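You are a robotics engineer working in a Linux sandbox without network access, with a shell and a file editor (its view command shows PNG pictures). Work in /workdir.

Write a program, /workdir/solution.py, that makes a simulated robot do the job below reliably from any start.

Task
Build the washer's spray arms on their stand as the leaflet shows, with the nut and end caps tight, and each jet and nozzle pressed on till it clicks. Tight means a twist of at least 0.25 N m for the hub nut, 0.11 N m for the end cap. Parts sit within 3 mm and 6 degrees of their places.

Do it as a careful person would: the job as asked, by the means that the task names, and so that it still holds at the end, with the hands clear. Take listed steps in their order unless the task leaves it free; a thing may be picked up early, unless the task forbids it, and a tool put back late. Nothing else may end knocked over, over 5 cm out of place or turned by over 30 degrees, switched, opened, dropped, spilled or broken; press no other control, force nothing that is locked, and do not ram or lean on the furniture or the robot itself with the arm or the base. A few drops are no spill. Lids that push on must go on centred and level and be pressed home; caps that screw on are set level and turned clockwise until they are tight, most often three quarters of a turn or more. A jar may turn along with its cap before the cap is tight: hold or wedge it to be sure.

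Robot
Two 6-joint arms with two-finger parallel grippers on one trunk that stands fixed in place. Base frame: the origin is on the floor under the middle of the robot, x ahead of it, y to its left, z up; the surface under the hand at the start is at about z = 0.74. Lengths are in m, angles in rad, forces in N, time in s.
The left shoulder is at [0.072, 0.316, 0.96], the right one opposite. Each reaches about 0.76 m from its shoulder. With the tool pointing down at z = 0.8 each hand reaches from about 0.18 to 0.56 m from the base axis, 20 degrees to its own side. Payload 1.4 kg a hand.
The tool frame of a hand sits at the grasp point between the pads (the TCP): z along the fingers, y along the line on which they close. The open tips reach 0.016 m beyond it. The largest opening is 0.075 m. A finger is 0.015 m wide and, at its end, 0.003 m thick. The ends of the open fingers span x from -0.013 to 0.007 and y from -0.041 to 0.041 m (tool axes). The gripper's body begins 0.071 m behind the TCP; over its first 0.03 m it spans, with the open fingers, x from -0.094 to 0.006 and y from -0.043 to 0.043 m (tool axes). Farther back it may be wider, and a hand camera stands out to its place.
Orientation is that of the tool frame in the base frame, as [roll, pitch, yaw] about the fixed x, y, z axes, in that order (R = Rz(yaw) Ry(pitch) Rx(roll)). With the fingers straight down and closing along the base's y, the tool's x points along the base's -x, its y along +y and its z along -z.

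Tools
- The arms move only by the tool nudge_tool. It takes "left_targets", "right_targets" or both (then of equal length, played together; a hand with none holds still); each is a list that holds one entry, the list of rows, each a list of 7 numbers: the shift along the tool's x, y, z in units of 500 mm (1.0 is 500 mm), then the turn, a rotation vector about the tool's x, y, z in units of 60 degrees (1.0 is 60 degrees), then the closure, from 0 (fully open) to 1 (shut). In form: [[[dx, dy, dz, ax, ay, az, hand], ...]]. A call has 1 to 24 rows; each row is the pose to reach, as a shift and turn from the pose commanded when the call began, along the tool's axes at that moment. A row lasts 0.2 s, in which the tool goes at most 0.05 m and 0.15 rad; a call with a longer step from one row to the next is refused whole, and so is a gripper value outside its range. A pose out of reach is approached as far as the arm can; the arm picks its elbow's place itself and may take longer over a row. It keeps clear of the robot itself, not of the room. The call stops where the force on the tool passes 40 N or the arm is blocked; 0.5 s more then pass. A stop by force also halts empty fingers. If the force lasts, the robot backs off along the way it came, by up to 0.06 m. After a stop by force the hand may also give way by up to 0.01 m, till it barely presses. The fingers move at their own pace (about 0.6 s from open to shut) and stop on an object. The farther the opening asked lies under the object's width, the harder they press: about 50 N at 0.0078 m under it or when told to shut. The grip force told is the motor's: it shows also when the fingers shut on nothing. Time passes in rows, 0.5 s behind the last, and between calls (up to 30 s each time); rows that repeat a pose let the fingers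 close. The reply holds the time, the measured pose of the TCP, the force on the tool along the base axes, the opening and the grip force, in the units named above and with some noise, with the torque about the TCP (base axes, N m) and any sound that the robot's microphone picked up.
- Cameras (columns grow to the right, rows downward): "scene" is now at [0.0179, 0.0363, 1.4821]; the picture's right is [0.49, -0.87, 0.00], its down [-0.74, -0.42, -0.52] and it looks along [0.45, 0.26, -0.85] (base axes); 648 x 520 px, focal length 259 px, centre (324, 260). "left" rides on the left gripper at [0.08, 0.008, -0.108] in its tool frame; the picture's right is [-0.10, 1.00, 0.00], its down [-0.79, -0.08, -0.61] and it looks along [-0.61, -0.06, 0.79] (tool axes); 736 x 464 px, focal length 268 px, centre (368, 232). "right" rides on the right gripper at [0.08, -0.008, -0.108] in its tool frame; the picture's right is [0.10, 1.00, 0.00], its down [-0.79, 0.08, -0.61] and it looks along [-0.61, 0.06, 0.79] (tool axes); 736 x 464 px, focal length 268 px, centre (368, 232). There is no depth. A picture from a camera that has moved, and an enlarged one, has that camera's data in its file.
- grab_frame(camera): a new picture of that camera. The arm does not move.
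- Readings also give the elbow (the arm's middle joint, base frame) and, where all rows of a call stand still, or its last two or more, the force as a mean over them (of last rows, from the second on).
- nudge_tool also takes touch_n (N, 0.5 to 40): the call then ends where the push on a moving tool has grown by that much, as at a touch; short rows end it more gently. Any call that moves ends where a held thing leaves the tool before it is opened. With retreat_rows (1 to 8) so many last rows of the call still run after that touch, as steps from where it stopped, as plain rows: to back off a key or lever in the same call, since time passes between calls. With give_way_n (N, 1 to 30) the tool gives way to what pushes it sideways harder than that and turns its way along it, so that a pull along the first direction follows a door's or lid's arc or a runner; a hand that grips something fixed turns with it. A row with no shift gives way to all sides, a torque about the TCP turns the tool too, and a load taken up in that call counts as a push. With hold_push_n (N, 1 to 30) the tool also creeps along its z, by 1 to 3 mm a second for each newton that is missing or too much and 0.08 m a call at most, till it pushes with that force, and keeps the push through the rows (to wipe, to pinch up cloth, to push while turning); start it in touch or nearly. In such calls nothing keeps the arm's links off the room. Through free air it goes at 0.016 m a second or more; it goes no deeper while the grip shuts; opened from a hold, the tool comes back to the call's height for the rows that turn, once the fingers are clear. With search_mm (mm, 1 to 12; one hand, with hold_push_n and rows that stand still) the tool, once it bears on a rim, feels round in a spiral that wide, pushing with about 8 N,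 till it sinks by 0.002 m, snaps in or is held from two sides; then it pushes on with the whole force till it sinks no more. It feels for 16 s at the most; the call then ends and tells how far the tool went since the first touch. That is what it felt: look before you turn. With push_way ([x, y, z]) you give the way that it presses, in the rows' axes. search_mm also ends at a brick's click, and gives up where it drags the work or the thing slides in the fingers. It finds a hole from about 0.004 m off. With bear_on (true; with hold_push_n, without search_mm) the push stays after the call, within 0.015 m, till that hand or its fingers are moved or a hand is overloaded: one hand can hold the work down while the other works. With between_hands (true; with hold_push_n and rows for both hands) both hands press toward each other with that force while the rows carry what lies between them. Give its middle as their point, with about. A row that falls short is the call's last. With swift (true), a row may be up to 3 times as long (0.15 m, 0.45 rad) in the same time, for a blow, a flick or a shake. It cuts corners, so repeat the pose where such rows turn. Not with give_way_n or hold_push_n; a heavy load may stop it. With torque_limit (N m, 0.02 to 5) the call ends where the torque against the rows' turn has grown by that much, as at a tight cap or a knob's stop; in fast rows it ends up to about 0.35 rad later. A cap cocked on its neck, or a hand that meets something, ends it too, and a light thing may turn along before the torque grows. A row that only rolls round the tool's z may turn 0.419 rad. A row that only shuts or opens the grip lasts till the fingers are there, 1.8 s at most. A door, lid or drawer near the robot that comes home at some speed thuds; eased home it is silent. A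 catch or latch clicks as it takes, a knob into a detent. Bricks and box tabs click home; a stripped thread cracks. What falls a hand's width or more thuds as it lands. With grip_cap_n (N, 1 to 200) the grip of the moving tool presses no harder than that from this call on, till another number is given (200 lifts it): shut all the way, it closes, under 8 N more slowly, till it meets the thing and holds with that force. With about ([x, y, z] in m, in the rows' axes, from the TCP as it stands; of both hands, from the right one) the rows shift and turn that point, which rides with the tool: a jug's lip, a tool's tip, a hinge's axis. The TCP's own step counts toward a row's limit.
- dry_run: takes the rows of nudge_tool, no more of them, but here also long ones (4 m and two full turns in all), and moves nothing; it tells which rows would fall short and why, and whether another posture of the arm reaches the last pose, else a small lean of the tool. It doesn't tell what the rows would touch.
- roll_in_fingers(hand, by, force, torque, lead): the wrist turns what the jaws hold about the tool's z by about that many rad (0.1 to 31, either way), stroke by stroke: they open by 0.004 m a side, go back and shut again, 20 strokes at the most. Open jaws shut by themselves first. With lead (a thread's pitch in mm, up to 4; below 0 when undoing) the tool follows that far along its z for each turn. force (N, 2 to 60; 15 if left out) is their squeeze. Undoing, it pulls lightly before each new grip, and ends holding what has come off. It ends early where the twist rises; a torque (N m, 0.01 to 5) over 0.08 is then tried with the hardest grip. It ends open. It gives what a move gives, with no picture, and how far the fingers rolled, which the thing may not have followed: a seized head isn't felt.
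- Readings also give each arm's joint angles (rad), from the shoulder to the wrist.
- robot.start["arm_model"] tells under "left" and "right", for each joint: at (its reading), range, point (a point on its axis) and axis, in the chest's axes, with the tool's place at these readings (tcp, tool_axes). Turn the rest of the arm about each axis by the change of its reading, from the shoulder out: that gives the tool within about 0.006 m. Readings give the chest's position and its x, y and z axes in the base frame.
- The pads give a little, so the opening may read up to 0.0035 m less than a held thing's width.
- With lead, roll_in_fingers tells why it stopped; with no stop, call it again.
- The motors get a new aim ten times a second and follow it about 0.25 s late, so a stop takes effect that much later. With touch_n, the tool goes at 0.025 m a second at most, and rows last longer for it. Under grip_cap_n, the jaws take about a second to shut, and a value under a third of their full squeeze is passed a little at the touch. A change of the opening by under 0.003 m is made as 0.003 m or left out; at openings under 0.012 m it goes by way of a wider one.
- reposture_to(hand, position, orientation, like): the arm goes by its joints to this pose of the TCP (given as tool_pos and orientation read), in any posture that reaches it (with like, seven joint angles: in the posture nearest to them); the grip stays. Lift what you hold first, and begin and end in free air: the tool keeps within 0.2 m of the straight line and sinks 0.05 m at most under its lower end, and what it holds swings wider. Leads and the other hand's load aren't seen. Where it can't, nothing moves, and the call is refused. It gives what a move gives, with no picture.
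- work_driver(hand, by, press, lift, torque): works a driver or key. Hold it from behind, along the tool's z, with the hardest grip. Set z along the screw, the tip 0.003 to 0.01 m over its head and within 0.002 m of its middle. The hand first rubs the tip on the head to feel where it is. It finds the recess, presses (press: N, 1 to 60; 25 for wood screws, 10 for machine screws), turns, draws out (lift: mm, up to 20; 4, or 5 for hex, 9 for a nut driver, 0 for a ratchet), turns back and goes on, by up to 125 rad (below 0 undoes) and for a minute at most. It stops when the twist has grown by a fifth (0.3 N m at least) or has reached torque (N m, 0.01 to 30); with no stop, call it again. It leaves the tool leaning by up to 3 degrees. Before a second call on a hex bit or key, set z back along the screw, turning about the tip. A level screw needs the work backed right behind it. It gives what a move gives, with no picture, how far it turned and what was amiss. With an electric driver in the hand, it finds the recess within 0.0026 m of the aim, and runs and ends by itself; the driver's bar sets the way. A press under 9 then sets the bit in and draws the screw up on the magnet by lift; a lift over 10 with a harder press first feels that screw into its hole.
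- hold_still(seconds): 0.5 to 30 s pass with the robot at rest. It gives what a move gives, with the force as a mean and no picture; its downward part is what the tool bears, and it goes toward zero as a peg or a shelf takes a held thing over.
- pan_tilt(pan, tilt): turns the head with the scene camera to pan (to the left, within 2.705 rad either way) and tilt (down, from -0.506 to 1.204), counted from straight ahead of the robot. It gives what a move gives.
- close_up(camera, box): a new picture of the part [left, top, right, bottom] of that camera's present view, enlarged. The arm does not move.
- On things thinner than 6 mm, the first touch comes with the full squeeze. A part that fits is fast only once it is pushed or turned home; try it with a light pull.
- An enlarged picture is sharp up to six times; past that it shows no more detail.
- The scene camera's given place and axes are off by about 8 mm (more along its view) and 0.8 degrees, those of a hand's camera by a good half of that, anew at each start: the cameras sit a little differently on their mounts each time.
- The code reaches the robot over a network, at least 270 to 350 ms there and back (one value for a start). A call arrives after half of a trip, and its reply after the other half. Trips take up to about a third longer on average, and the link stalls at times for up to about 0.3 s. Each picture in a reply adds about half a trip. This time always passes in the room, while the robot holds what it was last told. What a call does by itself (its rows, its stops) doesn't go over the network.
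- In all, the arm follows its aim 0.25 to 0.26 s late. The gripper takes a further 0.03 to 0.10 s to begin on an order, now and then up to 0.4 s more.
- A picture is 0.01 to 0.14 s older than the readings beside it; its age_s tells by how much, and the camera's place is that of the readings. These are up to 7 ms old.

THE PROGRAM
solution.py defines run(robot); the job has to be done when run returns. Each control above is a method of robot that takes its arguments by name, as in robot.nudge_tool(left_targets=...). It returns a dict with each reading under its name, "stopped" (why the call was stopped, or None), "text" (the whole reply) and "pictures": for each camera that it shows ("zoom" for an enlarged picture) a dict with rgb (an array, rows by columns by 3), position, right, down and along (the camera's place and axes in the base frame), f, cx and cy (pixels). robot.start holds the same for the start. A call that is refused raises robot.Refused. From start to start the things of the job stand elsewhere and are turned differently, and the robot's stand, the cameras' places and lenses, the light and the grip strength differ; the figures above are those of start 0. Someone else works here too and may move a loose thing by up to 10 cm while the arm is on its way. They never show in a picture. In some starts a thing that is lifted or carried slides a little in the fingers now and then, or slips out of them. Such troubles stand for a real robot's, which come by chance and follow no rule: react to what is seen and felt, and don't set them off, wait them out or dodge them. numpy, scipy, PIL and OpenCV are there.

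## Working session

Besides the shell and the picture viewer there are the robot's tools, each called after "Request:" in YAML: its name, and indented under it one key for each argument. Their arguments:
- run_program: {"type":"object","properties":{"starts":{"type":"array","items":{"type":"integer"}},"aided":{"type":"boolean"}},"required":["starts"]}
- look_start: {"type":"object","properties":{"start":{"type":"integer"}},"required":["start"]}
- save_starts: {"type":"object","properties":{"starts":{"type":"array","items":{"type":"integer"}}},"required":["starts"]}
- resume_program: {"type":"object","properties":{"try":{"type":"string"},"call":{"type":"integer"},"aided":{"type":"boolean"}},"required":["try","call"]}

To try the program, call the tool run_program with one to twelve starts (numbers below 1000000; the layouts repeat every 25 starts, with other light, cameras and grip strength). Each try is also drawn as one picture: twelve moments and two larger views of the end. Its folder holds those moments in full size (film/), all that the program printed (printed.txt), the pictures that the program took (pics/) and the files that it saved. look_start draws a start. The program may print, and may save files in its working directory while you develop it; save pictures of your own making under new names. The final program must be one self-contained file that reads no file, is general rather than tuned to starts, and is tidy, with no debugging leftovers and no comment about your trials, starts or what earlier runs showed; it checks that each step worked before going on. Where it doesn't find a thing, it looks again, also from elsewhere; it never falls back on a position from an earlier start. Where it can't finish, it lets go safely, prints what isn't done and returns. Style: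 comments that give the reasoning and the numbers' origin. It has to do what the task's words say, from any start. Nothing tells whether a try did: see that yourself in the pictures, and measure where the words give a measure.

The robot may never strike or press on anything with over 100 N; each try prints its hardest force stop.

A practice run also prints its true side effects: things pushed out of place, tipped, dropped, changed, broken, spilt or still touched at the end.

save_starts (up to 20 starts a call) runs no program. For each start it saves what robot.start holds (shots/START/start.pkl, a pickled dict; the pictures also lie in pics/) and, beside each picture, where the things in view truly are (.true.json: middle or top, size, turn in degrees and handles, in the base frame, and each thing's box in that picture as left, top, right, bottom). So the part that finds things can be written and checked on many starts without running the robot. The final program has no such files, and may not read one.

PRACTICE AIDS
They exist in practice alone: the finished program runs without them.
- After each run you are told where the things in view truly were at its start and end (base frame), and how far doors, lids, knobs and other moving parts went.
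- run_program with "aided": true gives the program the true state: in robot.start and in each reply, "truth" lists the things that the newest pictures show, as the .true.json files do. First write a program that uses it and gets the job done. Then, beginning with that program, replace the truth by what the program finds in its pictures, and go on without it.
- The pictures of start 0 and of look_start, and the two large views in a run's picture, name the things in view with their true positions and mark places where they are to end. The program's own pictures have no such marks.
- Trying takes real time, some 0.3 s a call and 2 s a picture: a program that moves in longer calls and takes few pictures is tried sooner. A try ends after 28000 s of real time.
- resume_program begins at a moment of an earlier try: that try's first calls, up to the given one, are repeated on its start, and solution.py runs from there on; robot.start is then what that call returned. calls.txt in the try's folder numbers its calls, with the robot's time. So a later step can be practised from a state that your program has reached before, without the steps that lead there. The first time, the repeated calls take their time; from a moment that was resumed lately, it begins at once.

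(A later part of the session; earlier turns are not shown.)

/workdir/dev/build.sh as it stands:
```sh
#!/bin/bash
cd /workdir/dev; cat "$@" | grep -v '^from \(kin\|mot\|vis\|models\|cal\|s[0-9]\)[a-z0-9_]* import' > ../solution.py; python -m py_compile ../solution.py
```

```bash
cd /workdir/src && ls -la && cat build.sh && cat a_geo.py && cat b_vis.py
```

```text
total 96
drwxr-xr-x 2 agent agent  4096 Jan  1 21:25 .
drwxr-xr-x 9 agent agent  4096 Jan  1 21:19 ..
-rw-r--r-- 1 agent agent  2586 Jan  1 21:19 a_geo.py
-rw-r--r-- 1 agent agent 12795 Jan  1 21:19 b_vis.py
-rwxr-xr-x 1 agent agent   133 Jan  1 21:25 build.sh
-rw-r--r-- 1 agent agent  4042 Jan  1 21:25 c_parts.py
-rw-r--r-- 1 agent agent 12428 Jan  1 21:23 d_arm.py
-rw-r--r-- 1 agent agent  1287 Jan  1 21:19 dbg.py
-rw-r--r-- 1 agent agent  9649 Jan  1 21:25 e_plan.py
-rw-r--r-- 1 agent agent  4320 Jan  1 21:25 f_cal.py
-rw-r--r-- 1 agent agent  2156 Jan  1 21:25 harness.py
-rw-r--r-- 1 agent agent  3199 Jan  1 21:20 shp.py
-rw-r--r-- 1 agent agent   989 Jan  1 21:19 t1.py
-rw-r--r-- 1 agent agent   507 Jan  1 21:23 t2.py
-rw-r--r-- 1 agent agent   425 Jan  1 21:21 w.txt
#!/bin/bash
cd /workdir/src; cat "$@" | grep -v '^from [a-z]_[a-z]* import \*' > ../solution.py; python -m py_compile ../solution.py
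import itertools

import cv2
import numpy as np
from scipy.spatial import ConvexHull
from scipy.spatial.transform import Rotation

MM, DEG = 1e-3, np.pi / 180
UP = np.array([0., 0., 1.])
TABLE = 0.74


class Trouble(Exception):
    """A step did not work out; the caller looks again and retries, or gives up."""


# ---------------------------------------------------------------- geometry

def turn(axis, angle):
    """Rotation matrices about x, y or z (0, 1, 2); the angle may be an array."""
    i, j = (axis + 1) % 3, (axis + 2) % 3
    R = np.zeros(np.shape(angle) + (3, 3))
    R[..., axis, axis] = 1
    R[..., i, i] = R[..., j, j] = np.cos(angle)
    R[..., j, i] = np.sin(angle)
    R[..., i, j] = -np.sin(angle)
    return R


def rx(angle): return turn(0, angle)
def ry(angle): return turn(1, angle)
def rz(angle): return turn(2, angle)
def rotm(vector): return Rotation.from_rotvec(vector).as_matrix()
def rotvec(R): return Rotation.from_matrix(R).as_rotvec()
def norm(v): return np.linalg.norm(v, axis=-1)
def unit(v): return v / np.maximum(norm(v), 1e-12)[..., None]
def angle_between(a, b): return np.arccos(np.clip(np.sum(unit(a) * unit(b), -1), -1, 1))
def heading_of(v): return np.arctan2(v[..., 1], v[..., 0])


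def pose(R=np.eye(3), p=(0, 0, 0)):
    """4 x 4 poses from rotations and positions, which may be stacks."""
    T = np.zeros(np.broadcast_shapes(np.shape(R)[:-2], np.shape(p)[:-1]) + (4, 4))
    T[..., :3, :3], T[..., :3, 3], T[..., 3, 3] = R, p, 1
    return T


def inv(T):
    R = np.swapaxes(T[..., :3, :3], -1, -2)
    return pose(R, -(R @ T[..., :3, 3:])[..., 0])


def apply(T, X):
    """Points carried by one pose, or rows of points by a stack of poses."""
    origin = T[:3, 3] if T.ndim == 2 else T[..., None, :3, 3]
    return np.asarray(X) @ np.swapaxes(T[..., :3, :3], -1, -2) + origin


def shift(T, d): return pose(T[..., :3, :3], T[..., :3, 3] + d)
def moved(T, x): return pose(rotm(x[3:]) @ T[:3, :3], T[:3, 3] + x[:3])
def diff(T, T0): return np.r_[T[:3, 3] - T0[:3, 3], rotvec(T[:3, :3] @ T0[:3, :3].T)]
def blend(A, B, s): return moved(A, s * diff(B, A))


def steps(A, B, length, angle):
    """Poses from behind A up to B, in steps no longer than these."""
    d = diff(B, A)
    n = int(max(norm(d[:3]) / length, norm(d[3:]) / angle)) + 1
    return [moved(A, d * (i + 1) / n) for i in range(n)]


def stiffness(R, shifts, turns):
    """Weight matrix of a pose that is known to these spreads along the axes R."""
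    W = np.kron(np.eye(2), R)
    return W @ np.diag(np.r_[np.ones(3) * shifts, np.ones(3) * turns] ** -2.) @ W.T

from a_geo import *
# ---------------------------------------------------------------- shapes

CREASE, OUTLINE, HOLE = range(3)


class Solid:
    """A convex piece. Its edges show as the outline, and where it folds by more than `crease`."""

    def __init__(self, points, crease=0.5, weight=1.):
        hull = ConvexHull(points)
        self.points, self.weight = points[hull.vertices], weight
        self.planes = np.unique(hull.equations.round(6), axis=0)
        normals = hull.equations[:, :3]
        face, corner = np.divmod(np.arange(3 * len(normals)), 3)
        other = hull.neighbors.ravel()
        fold = angle_between(normals[face], normals[other])
        keep = (face < other) & (fold > 2e-3)
        face, corner = face[keep], corner[keep]
        self.a, self.b = (points[hull.simplices[face, (corner + k) % 3]] for k in (1, 2))
        self.n1, self.n2, self.sharp = normals[face], normals[other[keep]], fold[keep] > crease

    def edges(self, eye):
        """Both ends, the outward direction and the sort of each edge that faces the eye."""
        f1, f2 = (np.sum((eye - self.a) * n, 1) > 0 for n in (self.n1, self.n2))
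        k = (f1 != f2) | (f1 & f2 & self.sharp)
        return self.a[k], self.b[k], (self.n1 + self.n2)[k], np.where(f1 != f2, OUTLINE, CREASE)[k]

    def hides(self, X, eye):
        """Which lines of sight pass through the piece (shrunk by 0.2 mm, to spare its own skin)."""
        near = X @ self.planes[:, :3].T + self.planes[:, 3] + 0.2 * MM
        far = self.planes[:, :3] @ eye + self.planes[:, 3] + 0.2 * MM
        t = near / np.where(np.abs(near - far) < 1e-12, 1e-12, near - far)
        enter = np.where(near > 0, np.where(far > 0, 2, t), 0).max(1)
        leave = np.where((far > 0) & (near <= 0), t, 1).min(1)
        return enter < leave


class Hole:
    """The rim of a hole in a level face that looks up (facing 1) or down (-1); darker within."""

    def __init__(self, points, facing=1, weight=2.):
        self.points, self.facing, self.weight = points, facing, weight

    def edges(self, eye):
        a, b = self.points, np.roll(self.points, -1, 0)
        k = unit(eye - a)[:, 2] * self.facing > 0.15
        return a[k], b[k], (a.mean(0) - (a + b) / 2)[k], np.full(k.sum(), HOLE)

    def hides(self, X, eye):
        return np.zeros(len(X), bool)


# The builders take millimetres.
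def circle(r, z, x=0., n=32):
    a = np.arange(n) * 2 * np.pi / n
    return np.c_[x + r * np.cos(a), r * np.sin(a), np.full(n, z)] * MM


def oblong(a, b, z, r=0.):
    """A rectangle of half sides a and b, its corners rounded by r."""
    t = np.linspace(0, np.pi / 2, 6 if r else 1)
    return np.vstack([np.c_[sx * (a - r) + r * np.cos(t + k * np.pi / 2),
                            sy * (b - r) + r * np.sin(t + k * np.pi / 2), np.full(len(t), z)]
                      for k, (sx, sy) in enumerate(((1, 1), (-1, 1), (-1, -1), (1, -1)))]) * MM


def lathe(*profile, x=0., n=32, **looks):
    return Solid(np.vstack([circle(r, z, x, n) for r, z in profile]), **looks)


def stack(*layers, **looks):
    return Solid(np.vstack(layers), **looks)


# ---------------------------------------------------------------- pictures

def camera_pose(picture):
    axes = np.c_[picture['right'], picture['down'], picture['along']]
    return pose(rotm(rotvec(axes)), picture['position'])


class View:
    """A picture with its camera's pose, and the shapes known to stand in the way."""

    def __init__(self, image, f, centre, T, hiders=(), valid=None):
        self.image, self.f, self.centre, self.T = image, f, np.asarray(centre), T
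        self.hiders, self.size = list(hiders), np.array(image.shape[1::-1])
        self.valid = np.ones(image.shape[:2], np.uint8) if valid is None else valid

    @classmethod
    def of(cls, picture, T, hiders=()):
        image = cv2.GaussianBlur(np.asarray(picture['rgb'], np.float32), (0, 0), 0.7)
        return cls(image, picture['f'], (picture['cx'] - 0.5, picture['cy'] - 0.5), T, hiders)

    @property
    def eye(self):
        return self.T[:3, 3]

    def project(self, X):
        c = apply(inv(self.T), X)
        return c[..., :2] / np.maximum(c[..., 2:], 1e-3) * self.f + self.centre

    def ray(self, uv):
        uv = (np.asarray(uv, float) - self.centre) / self.f
        return np.concatenate([uv, np.ones_like(uv[..., :1])], -1) @ self.T[:3, :3].T

    def on_level(self, uv, z):
        d = self.ray(uv)
        return self.eye + d * (z - self.eye[2]) / d[..., 2:]

    def shows(self, uv):
        inside = np.all((uv > 2) & (uv < self.size - 3), -1)
        u, v = np.moveaxis(np.clip(uv, 0, self.size - 1).astype(int), -1, 0)
        return inside & (self.valid[v, u] > 0)

    def patch(self, X, half, grain):
        """What a camera at the same place would show if aimed at X, with `grain` metres a pixel."""
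        along = unit(X - self.eye)
        down = unit(np.cross(along, self.T[:3, 0]))
        R = np.c_[np.cross(down, along), down, along]
        f, n = norm(X - self.eye) / grain, 2 * int(half / grain) + 1
        lens = lambda f, c: np.array([[f, 0, c[0]], [0, f, c[1]], [0, 0, 1]])
        H = lens(self.f, self.centre) @ self.T[:3, :3].T @ R @ np.linalg.inv(lens(f, (n // 2, n // 2)))
        smooth = cv2.GaussianBlur(self.image, (0, 0), 0.55 * self.f / f / (along @ self.T[:3, 2]))
        flags = cv2.INTER_LINEAR | cv2.WARP_INVERSE_MAP
        image = cv2.warpPerspective(smooth, H, (n, n), flags=flags, borderMode=cv2.BORDER_REPLICATE)
        valid = cv2.erode(cv2.warpPerspective(self.valid, H, (n, n), flags=flags), np.ones((5, 5)))
        return View(image, f, (n // 2, n // 2), pose(R, self.eye), self.hiders, valid)


def sample(image, uv):
    m = uv.astype(np.float32).reshape(-1, uv.shape[-2], 2)
    out = cv2.remap(image, m[..., 0], m[..., 1], cv2.INTER_LINEAR, borderMode=cv2.BORDER_REPLICATE)
    return out.reshape(uv.shape[:-1] + image.shape[2:])


def visible_edges(shape, T, view, count):
    """Points spread over the edges that the view should show: on the shape, in the picture,
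    the outward normal there, and the sort of edge."""
    eye = apply(inv(T), view.eye)
    edges = [piece.edges(eye) for piece in shape]
    owner = np.repeat(np.arange(len(shape)), [len(e[0]) for e in edges])
    a, b, out, sort = (np.concatenate(column) for column in zip(*edges))
    if not len(a):
        return a, a[:, :2], a[:, :2], sort
    seen = norm(np.cross(b - a, unit(a - eye))) / norm(a - eye)
    length = np.r_[0, np.cumsum(seen * np.array([piece.weight for piece in shape])[owner])]
    at = (np.arange(count) + 0.5) / count * length[-1]
    k = np.searchsorted(length, at) - 1
    X = a[k] + (b - a)[k] * ((at - length[k]) / np.diff(length)[k])[:, None]
    W = apply(T, X)
    uv = view.project(W)
    along, outward = (view.project(apply(T, X + 1e-4 * unit(d[k]))) - uv for d in (b - a, out))
    normal = unit(along[:, ::-1] * [1, -1])
    normal[np.sum(normal * outward, 1) < 0] *= -1
    ok = view.shows(uv) & ((W - view.eye) @ view.T[:3, 2] > 0.02)
    for i, piece in enumerate(shape):
        test = ok & (owner[k] != i)
        ok[test] = ~piece.hides(X[test], eye)
    for other, place in view.hiders:
        there, from_there = apply(inv(place), W), apply(inv(place), view.eye)
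        for piece in other:
            ok[ok] = ~piece.hides(there[ok], from_there)
    return X[ok], uv[ok], normal[ok], sort[k][ok]


def gradient(image):
    return [cv2.Sobel(image, cv2.CV_32F, *d, scale=1 / 8) for d in ((1, 0), (0, 1))]


class Search:
    """Slides a shape's edges over a patch and rates how well their directions agree with the
    picture's, from 0 for chance to 1. Contrast counts only up to a few grey levels a pixel,
    so dim edges weigh as much as highlights. `tint` mixes the colours so that the part is
    brighter than its ground; then its outline has a known sign, as the rim of a hole has."""

    def __init__(self, patch, tint=None, floor=1.5):
        self.patch, self.tinted = patch, tint is not None
        gx, gy = gradient(patch.image)
        power = (gx * gx + gy * gy).mean(2) + floor ** 2
        fields = [((gx * gx - gy * gy).mean(2) / power, 2 * (gx * gy).mean(2) / power)]
        for mix in (tint if self.tinted else (0, 0, 0), (1 / 3,) * 3):
            x, y = gx @ np.float32(mix), gy @ np.float32(mix)
            size = -np.sqrt(x * x + y * y + floor ** 2)
            fields.append((x / size, y / size))
        self.fields = [np.dstack(f) * patch.valid[..., None] for f in fields]

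    def map(self, shape, T, reach, count=160):
        """The rating for each shift by up to `reach` pixels."""
        _, uv, normal, sort = visible_edges(shape, T, self.patch, count)
        if not self.tinted:
            sort = np.where(sort == OUTLINE, CREASE, sort)
        doubled = np.c_[normal[:, 0] ** 2 - normal[:, 1] ** 2, 2 * normal.prod(1)]
        weights = np.where(sort[:, None] == CREASE, doubled, normal).astype(np.float32)
        fields = [np.pad(f, ((reach,) * 2, (reach,) * 2, (0, 0))) for f in self.fields]
        n = 2 * reach + 1
        total = np.zeros((n, n), np.float32)
        for (u, v), w, s in zip(np.rint(uv).astype(int), weights, sort):
            total += fields[s][v:v + n, u:u + n] @ w
        return total / max(len(uv), count / 8)

    def best(self, shape, T, reach):
        """The best rating within `reach` metres across the line of sight, and its pose."""
        view, middle = self.patch, T[:3, 3]
        distance = norm(middle - view.eye)
        pixels = int(reach * view.f / distance)
        rating = self.map(shape, T, pixels)
        v, u = np.unravel_index(rating.argmax(), rating.shape)
        ray = unit(view.ray(view.project(middle) + [u - pixels, v - pixels]))
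        return rating.max(), pose(T[:3, :3], view.eye + distance * ray)


def nearest_edges(view, uv, normal, sort, reach, tint):
    """The sharpest edge within `reach` pixels across each point, nearer ones preferred;
    and its strength in grey levels a pixel."""
    step = max(0.5, reach / 16)
    d = np.arange(-reach - 2 * step, reach + 2.01 * step, step)
    line = uv[:, None] + d[:, None] * normal[:, None]
    aside = max(1, step) * normal[:, None, ::-1] * [-1, 1]
    profile = sum(sample(view.image, line + k * aside) for k in (-1, 0, 1)) / 3
    drop = (profile[:, :-2] - profile[:, 2:]) / 2 / min(step, 1.5)
    slope = norm(drop) / np.sqrt(3)
    slope[sort == HOLE] = np.maximum(drop[sort == HOLE].mean(2), 0)
    if tint is not None:
        slope[sort == OUTLINE] = np.maximum(drop[sort == OUTLINE] @ tint, 0)
    d, mid = d[2:-2], slope[:, 1:-1]
    peak = (mid >= slope[:, :-2]) & (mid > slope[:, 2:])
    k = np.where(peak, np.sqrt(mid) * np.exp(-0.7 * (d / reach) ** 2), 0).argmax(1)
    rows = np.arange(len(k))
    left, top, right = (slope[rows, k + i] for i in range(3))
    fine = np.clip(0.5 * (left - right) / np.minimum(left - 2 * top + right, -1e-6), -0.5, 0.5)
    return uv + (d[k] + step * fine)[:, None] * normal, np.where(peak[rows, k], top, 0)


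def refine(views, shape, T, expected, prior, reaches, tint=None, count=300):
    """Pulls the pose on to the pictures' edges, with an ever shorter reach (Gauss-Newton,
    with outliers weighed down). Gives the pose, the share of edge points met, and the
    pose's weight matrix."""
    H, share = prior, 0.
    for reach in reaches:
        found = []
        for view in views:
            X, uv, normal, sort = visible_edges(shape, T, view, count)
            if len(X) >= 8:
                pixels = max(2., reach * view.f / norm(apply(T, X.mean(0)) - view.eye))
                at, slope = nearest_edges(view, uv, normal, sort, pixels, tint)
                found.append((view, X, at, normal, np.clip(slope - 0.5, 0, 1), pixels))
        for tolerance in (0.6, 0.4, 0.25, 0.18) if found else ():
            H, pull, met = prior.copy(), -prior @ diff(T, expected), []
            for view, X, at, normal, trust, pixels in found:
                W = apply(T, X)
                miss = np.sum((at - view.project(W)) * normal, 1)
                c = apply(inv(view.T), W)
                g = np.c_[normal, -np.sum(normal * c[:, :2], 1) / c[:, 2]] * view.f / c[:, 2:]
                g = g @ view.T[:3, :3].T
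                J = np.c_[g, np.cross(W - T[:3, 3], g)]
                scale = max(0.5, pixels * tolerance)
                # Neighbouring points err alike, so a picture counts as 40 points at most.
                w = trust / (1 + (miss / scale) ** 2) ** 2 / scale ** 2 * min(1, 40 / len(miss))
                H += J.T @ (J * w[:, None])
                pull += J.T @ (miss * w)
                met.append((np.abs(miss) < max(1., 0.3 * pixels)) & (trust > 0.3))
            T, share = moved(T, np.linalg.solve(H, pull)), np.concatenate(met).mean()
    return T, share, H
```

```bash
cd /workdir/src && cat c_parts.py && cat d_arm.py
```

```text
from b_vis import *
# ---------------------------------------------------------------- the kit
# Sizes are in mm, as measured in close-ups. A part's origin is the middle of its underside,
# z is its axis, and x runs along an arm or along the stand's plate.

class Kind:
    def __init__(self, name, shape, width, height, bite, tint=None, length=None):
        self.name, self.shape, self.tint = name, shape, tint
        self.width, self.height = width * MM, height * MM     # where the fingers take it
        self.bite = bite * MM                                 # fingertips above its underside
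        self.round = length is None
        self.radius = (width if self.round else length) / 2 * MM
        self.most_tilt = np.pi if self.round else 35 * DEG     # past that the camera meets an arm's end
        self.points = np.vstack([piece.points for piece in shape])
        along = np.linspace(-1, 1, 15) * self.radius
        self.skin = self.points[::3] if self.round else np.array(
            [(x, y * self.width / 2, z * self.height) for x in along for y in (-1, 1) for z in (0, 1)])


def blade(root, root_width, tip, tip_width, height, side):
    """One wing of a spray arm: tapered, round at its end, its edges filleted by 3 mm."""
    a, layers = np.linspace(-np.pi / 2, np.pi / 2, 10), []
    for z, inset in ((0, 3), (0.9, 0.9), (3, 0), (height - 3, 0), (height - 0.9, 0.9), (height, 3)):
        r, w = tip_width / 2 - inset, root_width / 2 - inset
        layers += [np.c_[tip - tip_width / 2 + r * np.cos(a), r * np.sin(a), np.full(len(a), z)],
                   [[root, w, z], [root, -w, z]]]
    return Solid(np.vstack(layers) * [side, 1, 1] * MM, crease=2, weight=0.4)


def spout(x, r, bore, foot, top):
    """A nipple or a threaded neck on an arm."""
    return [lathe((r, foot), (r, top - 1.2), (r - 1.2, top), x=x, n=20, crease=2),
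            Hole(circle(bore, top, x, 20), weight=4)]


def plug(r):
    """A jet or a nozzle: a chamfered top with a small bore, and the socket underneath."""
    return [lathe((r, 0), (r, 14.6), (r - 2, 18)), Hole(circle(1.75, 18, n=16)),
            Hole(circle(r - 2.9 if r > 9 else r - 2.3, 0), -1, weight=1)]


def hoop(r, bore, height):
    return [lathe((r, 0), (r, height)), Hole(circle(bore, height), weight=1), Hole(circle(bore, 0), -1, weight=1)]


JET_X, NECK_X, NOZZLE_X = (-98, -52, 52, 98), (-152, 152), (-120, -63, 63, 120)
BLUE, RED, GREEN, GOLD, DARK = (-.6, 0, .6), (.6, -.3, -.3), (-.6, .9, -.3), (.4, .2, -.6), (-1 / 3,) * 3

STAND = Kind('stand', [
    stack(oblong(100, 70, 2, 15), oblong(100, 70, 13, 15), oblong(99, 69, 14, 14), crease=2),
    lathe((25.2, 14), (25.2, 38)),
    stack(oblong(14, 9, 38), oblong(14, 9, 97), oblong(11.5, 6.5, 101), crease=1.2),
    lathe((4.9, 101), (4.9, 120), (3.4, 123), n=20, crease=2)], 18, 101, 60, length=245)
RING = Kind('bearing ring', hoop(26, 18, 8.6), 52, 8.6, 1.)
SPACER = Kind('spacer', hoop(23, 18, 19), 46, 19, 4., GREEN)
WASHER = Kind('thrust washer', hoop(18, 5.7, 4), 36, 4, -1.5, GOLD)
NUT = Kind('hub nut', [lathe((19, 6), (19, 18.7), (17.8, 20)), lathe((10, 0), (10, 6)),
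                       Hole(circle(5.3, 20), weight=3), Hole(circle(5.3, 0), -1, weight=3)], 38, 20, 5.)
CAP = Kind('end cap', [lathe((14.1, 0), (14.1, 15.7), (12.8, 18.6), crease=0.8),
                       Hole(circle(10.5, 0), -1, weight=1)], 28, 18.6, 4.)
JET = Kind('jet', plug(9.5), 19, 18, 3.5, BLUE)
NOZZLE = Kind('nozzle', plug(7.6), 15.2, 18, 3.5, RED)
WASH_ARM = Kind('wash arm', sum(
    [spout(x, 5, 2.4, 20, 28) for x in JET_X] + [spout(x, 9.3, 7, 20, 30.3) for x in NECK_X],
    [stack(oblong(24, 24, 0), oblong(24, 24, 20)), Hole(oblong(14.5, 9.6, 20)),
     blade(24, 38, 170, 31, 20, 1), blade(24, 38, 170, 31, 20, -1)]), 48, 20, 4., length=340)
RINSE_ARM = Kind('rinse arm', sum(
    [spout(x, 4, 1.9, 14, 22) for x in NOZZLE_X],
    [stack(oblong(22, 22, 0), oblong(22, 22, 14)), Hole(oblong(9.6, 14.6, 14)),
     blade(22, 24.5, 135, 20, 14, 1), blade(22, 24.5, 135, 20, 14, -1)]), 44, 14, 2.5, length=270)

from c_parts import *
# ---------------------------------------------------------------- the arms
# Link lengths and ranges are those of robot.start["arm_model"]. Angles are kept in one
# convention for both arms: yaw, shoulder, elbow, wrist pitch, wrist yaw, roll.

SIDES = {'left': 1, 'right': -1}
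UPPER_ARM, FOREARM, KINK = 0.264, np.hypot(0.245, 0.06), np.arctan2(0.06, 0.245)
LOWEST = np.array([-2.583, -1.536, 0.035, -1.536, -1.536, -2.059])
HIGHEST = np.array([3.019, 2.059, 3.054, 1.536, 1.536, 2.059])


def shoulder(side):
    return np.array([0.06, 0.3 * side, 0.96])


def forward(side, q):
    """The tool's pose by the drawing, with a point on each joint's axis and these axes."""
    R, p, points, axes = np.eye(3), shoulder(side), [], []
    for link, axis, angle in (((0, 0, 0), 2, q[0]), ((0.02, 0, 0), 1, q[1]),
                              ((0, 0, UPPER_ARM), 1, q[2] - np.pi / 2), ((0.245, 0, 0.06), 1, q[3]),
                              ((0.074, 0, 0), 2, -q[4]), ((0, 0, 0), 0, q[5])):
        p = p + R @ link
        points.append(p)
        axes.append(R[:, axis])
        R = R @ turn(axis, angle)
    axes[4] = -axes[4]
    return pose(R @ ry(np.pi / 2), p + R @ [0.1663, 0, -0.044]), np.array(points), np.array(axes)


def inverse(side, T):
    """Joint angles for a pose or a stack of poses; NaN where the arm is too short."""
    R = T[..., :3, :3]
    wrist = T[..., :3, 3] - 0.1663 * R[..., 2] - 0.044 * R[..., 0] - shoulder(side)
    yaw = heading_of(wrist)
    M = rz(-yaw) @ R @ ry(-np.pi / 2)
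    swing, pitch = -np.arcsin(np.clip(M[..., 1, 0], -1, 1)), np.arctan2(-M[..., 2, 0], M[..., 0, 0])
    N = rz(swing) @ ry(-pitch) @ M
    r, z = norm(wrist[..., :2]) - 0.02 - 0.074 * np.cos(pitch), wrist[..., 2] + 0.074 * np.sin(pitch)
    cos = (r * r + z * z - UPPER_ARM ** 2 - FOREARM ** 2) / (2 * UPPER_ARM * FOREARM)
    bend = np.where(np.abs(cos) <= 1, np.arccos(np.clip(cos, -1, 1)), np.nan)
    lean = np.arctan2(r, z) - np.arctan2(FOREARM * np.sin(bend), UPPER_ARM + FOREARM * np.cos(bend))
    return np.stack([yaw, lean, bend + KINK, pitch - lean - bend - KINK + np.pi / 2, swing,
                     np.arctan2(N[..., 2, 1], N[..., 1, 1])], -1)


def leeway(side, q):
    """The angle left to the nearest stop, or to a straight elbow."""
    u = q * [-side, 1, 1, 1, 1, 1]
    left = np.minimum(np.minimum(u - LOWEST, HIGHEST - u).min(-1), q[..., 2] - KINK)
    return np.nan_to_num(left, nan=-1.)


def jacobian(side, q, point):
    _, points, axes = forward(side, q)
    return np.vstack([np.cross(axes, point - points).T, axes.T])


def weight_torques(side, q):
    """Rough torques of the links' own weight; the joints sag and rub in proportion."""
    T, P, axes = forward(side, q)
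    torque = np.zeros(6)
    for middle, kg, n in (((P[1] + P[2]) / 2, 1.5, 2), ((P[2] + P[3]) / 2, 1., 3), (P[4], 0.6, 4),
                          (apply(T, [-0.04, 0, -0.1]), 0.8, 6)):
        torque[:n] += np.sum(axes[:n] * np.cross(middle - P[:n], -9.81 * kg * UP), 1)
    return torque


def pointing(heading, tilt=0.):
    """The tool's axes with the fingers `tilt` out from straight down toward `heading`.
    They close across the heading, and the camera is on the side they come from."""
    return rz(heading) @ ry(-np.asarray(tilt)) @ np.diag([-1., 1, -1])


# A finger from its tip to its root: z, its span in x, its thickness (mm, tool axes).
FINGER = ((16, -7, 7, 3), (-20, -40, 7.5, 9), (-62, -100, 8, 22))
TIP = np.array([0, 0, 0.016])
OPEN = 0.075


def finger_shapes(width, margin=1.5):
    return [Solid(np.array([[x, side * (width / MM / 2 + y), z + margin] for z, back, front, thick in FINGER
                            for x in (back - margin, front + margin) for y in (-margin / 3, thick + margin)]) * MM)
            for side in (1, -1)]


class Arm:
    """One arm. `q` holds the motors' readings, `T` the tool's true pose as calibrated."""

    # What parts the readings from the truth, and the spread expected of each: joint offsets,
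    # the camera's mount, the arm's mount, sag per N m, and backlash.
    OFFSET, MOUNT, BASE, SAG, BACKLASH = (slice(6 * i, 6 * i + 6) for i in range(5))
    SPREAD = np.r_[[.035] * 6, .005, .004, .006, [.006] * 3, [.01] * 3, .012, .012, 1e-4,
                   1e-5, .001, .001, [.005] * 3, [.001] * 6]
    USUAL = np.r_[np.zeros(24), np.array([.14, 0, 0, .08, .15, .1]) * DEG]
    # A moving joint trails its command by about this much, because of its friction.
    TRAIL = np.array([.5, .7, .95, 1.3, 1., .85]) * DEG
    TRAIL_PER_NM = np.array([0, .1, 0, 0, 0, 0]) * DEG

    def __init__(self, robot, hand):
        self.robot, self.hand, self.side = robot, hand, SIDES[hand]
        self.errors, self.sightings = self.USUAL.copy(), []
        self.q, self.play = inverse(self.side, self.reading(robot.start)), np.zeros(6)
        self.mount = inv(self.reading(robot.start)) @ camera_pose(robot.start['pictures'][hand])
        self.closure, self.held = 0., None
        self.take(robot.start)
        self.restate()

    def reading(self, reply):
        R = Rotation.from_euler('xyz', reply[self.hand + '_orientation']).as_matrix()
        return pose(R, reply[self.hand + '_tool_pos'])

    def note_pose(self, T):
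        q = inverse(self.side, T)
        if not np.isnan(q).any():
            # Each gear lies on the side of its backlash that it was last driven to.
            self.q, self.play = q, np.clip(self.play + (q - self.q) / (0.15 * DEG), -1, 1)

    def take(self, reply):
        self.reply, self.width = reply, reply[self.hand + '_grip_width']
        self.note_pose(self.reading(reply))
        return reply

    def call(self, name, **arguments):
        return self.take(getattr(self.robot, name)(**arguments))

    # -- readings and truth

    def twist(self, q, play):
        e = self.errors
        return e[self.OFFSET] + e[self.SAG] * weight_torques(self.side, q) - e[self.BACKLASH] * play

    @property
    def base(self):
        centre = pose(p=shoulder(self.side))
        return moved(centre, self.errors[self.BASE]) @ inv(centre)

    @property
    def lens(self):
        return moved(self.mount, self.errors[self.MOUNT])

    def true_pose(self, q, play):
        return self.base @ forward(self.side, q + self.twist(q, play))[0]

    @property
    def T(self):
        return self.true_pose(self.q, self.play)

    def roughly(self, T):
        """Motor angles for a stack of true poses, leaving out sag and backlash."""
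        return inverse(self.side, inv(self.base) @ T) - self.errors[self.OFFSET]

    def angles(self, T):
        q = self.roughly(T)
        if leeway(self.side, q) < 0.02:
            raise Trouble('out of reach')
        play = np.clip(self.play + (q - self.q) / (0.3 * DEG), -1, 1)
        return q + self.errors[self.OFFSET] - self.twist(q, play)

    # -- moving

    def restate(self, q=None):
        """Rows count from the last command, which no reply tells; this sets it anew."""
        self.aim = self.q if q is None else q
        self.command = forward(self.side, self.aim)[0]
        self.call('reposture_to', hand=self.hand, position=self.command[:3, 3].tolist(),
                  orientation=Rotation.from_matrix(self.command[:3, :3]).as_euler('xyz').tolist(),
                  like=list(self.reply[self.hand + '_joint angles']))

    def rows(self, poses, **options):
        """Plays commanded poses. Gives whether they all ran."""
        for i in range(0, len(poses), 24):
            offsets = [diff(inv(self.command) @ P, np.eye(4)) for P in poses[i:i + 24]]
            table = [[*(d[:3] / 0.5).tolist(), *(d[3:] / (60 * DEG)).tolist(), self.closure] for d in offsets]
            reply = self.call('nudge_tool', **{self.hand + '_targets': [table]}, **options)
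            self.command = poses[i:i + 24][-1]
            self.aim = inverse(self.side, self.command)
            if reply['stopped'] or 'out of reach' in reply['text']:
                self.restate()
                return False
        return True

    def follow(self, path, rest=2):
        """Leads the motors through these angles. Each command runs ahead of a moving joint
        by as much as its friction holds it back."""
        at, lead, poses = self.q, self.aim - self.q, [self.command]
        for q in path:
            moves = np.abs(q - at) > 0.12 * DEG
            trail = self.TRAIL + self.TRAIL_PER_NM * np.abs(weight_torques(self.side, q))
            lead, at = np.where(moves, np.sign(q - at) * trail, lead), np.where(moves, q, at)
            aim = at + lead
            aim[2] = max(aim[2], KINK + 2 * DEG)
            poses += steps(poses[-1], forward(self.side, aim)[0], 0.049, 0.147)
        self.wanted = at  #DBG
        if not self.rows(poses[1:] + poses[-1:] * rest):
            raise Trouble('the %s arm was stopped on its way' % self.hand)

    def sweep(self, start, end):
        """Angles evenly from start to end, as far apart as one row can go."""
        for n in itertools.count(1):
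            path = np.linspace(start, end, n + 1)
            P = np.array([forward(self.side, q)[0] for q in path])
            E = inv(P[:-1]) @ P[1:]
            if norm(E[:, :3, 3]).max() < 0.046 and norm(rotvec(E[:, :3, :3])).max() < 0.138:
                return list(path[1:])

    def line(self, *goals, step=0.015, rest=2):
        """Straight from pose to pose."""
        poses = [self.T]
        for goal in goals:
            poses += steps(poses[-1], goal, step, 5 * step)
        self.follow([self.angles(P) for P in poses[1:]], rest)

    def settle(self, goal, point, within=0.6 * MM, tries=3):
        """Brings a point of the tool on to its place in `goal`. A joint that starts to move
        jumps and stops a little at random, so only the fewest and lightest that will do are
        used; a lean of 1 degree counts like 0.4 mm."""
        for _ in range(tries):
            T = self.T
            miss = np.r_[apply(goal, point) - apply(T, point), diff(goal, T)[3:]]
            weight = np.r_[1, 1, 0.4, [0.4 * MM / DEG] * 3]
            if norm(miss * weight) < within:
                break
            J = weight[:, None] * jacobian(self.side, self.q + self.errors[self.OFFSET], apply(T, point))
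            best, change = norm(miss * weight) ** 2, None
            for used in itertools.product((False, True), repeat=6):
                used, d = np.array(used), np.zeros(6)
                if used.any():
                    d[used] = np.linalg.lstsq(J[:, used], miss * weight, rcond=0.02)[0]
                    d[used] = np.sign(d[used]) * np.maximum(np.abs(d[used]), 0.25 * DEG)
                    cost = norm(J @ d - miss * weight) ** 2 + np.sum((J[:, used] * 0.12 * DEG) ** 2)
                    if cost < best:
                        best, change = cost, d
            if change is None:
                break
            slack = self.errors[self.BACKLASH] * (np.sign(change) - self.play) * (change != 0)
            self.follow([self.q + change + slack])
            say('      settle', mmdeg(miss), (change / DEG).round(2), '->', mmdeg(apply(goal, point) - apply(self.T, point)))  #DBG

    def jaws(self, width, **options):
        self.closure = float(np.clip(1 - width / OPEN, 0, 1))
        self.rows([self.command], **options)

    # -- seeing

    def look(self, X=None, span=None):
        """A picture, enlarged so that it is `span` high at the point X."""
        box = None
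        if X is not None:
            c = apply(inv(self.T @ self.lens), X)
            whole = self.robot.start['pictures'][self.hand]
            box = zoom_box(whole, c[:2] / c[2] * whole['f'] + [whole['cx'], whole['cy']], span / c[2] * whole['f'])
        picture = snapshot(self.robot, self.hand, box)
        self.note_pose(camera_pose(picture) @ inv(self.mount))
        return View.of(picture, self.T @ self.lens, [(finger_shapes(self.width), self.T)])


def zoom_box(whole, middle, height):
    """A box of the whole picture's proportions; enlarging past six times brings nothing."""
    size = np.array(np.shape(whole['rgb'])[1::-1])
    half = size / 2 * np.clip(height / size[1], 1 / 5.8, 1)
    middle = np.clip(middle, half, size - half)
    return [int(round(b)) for b in (*(middle - half), *(middle + half))]


def snapshot(robot, camera, box=None):
    if box is None:
        return robot.grab_frame(camera=camera)['pictures'][camera]
    return robot.close_up(camera=camera, box=box)['pictures']['zoom']
```

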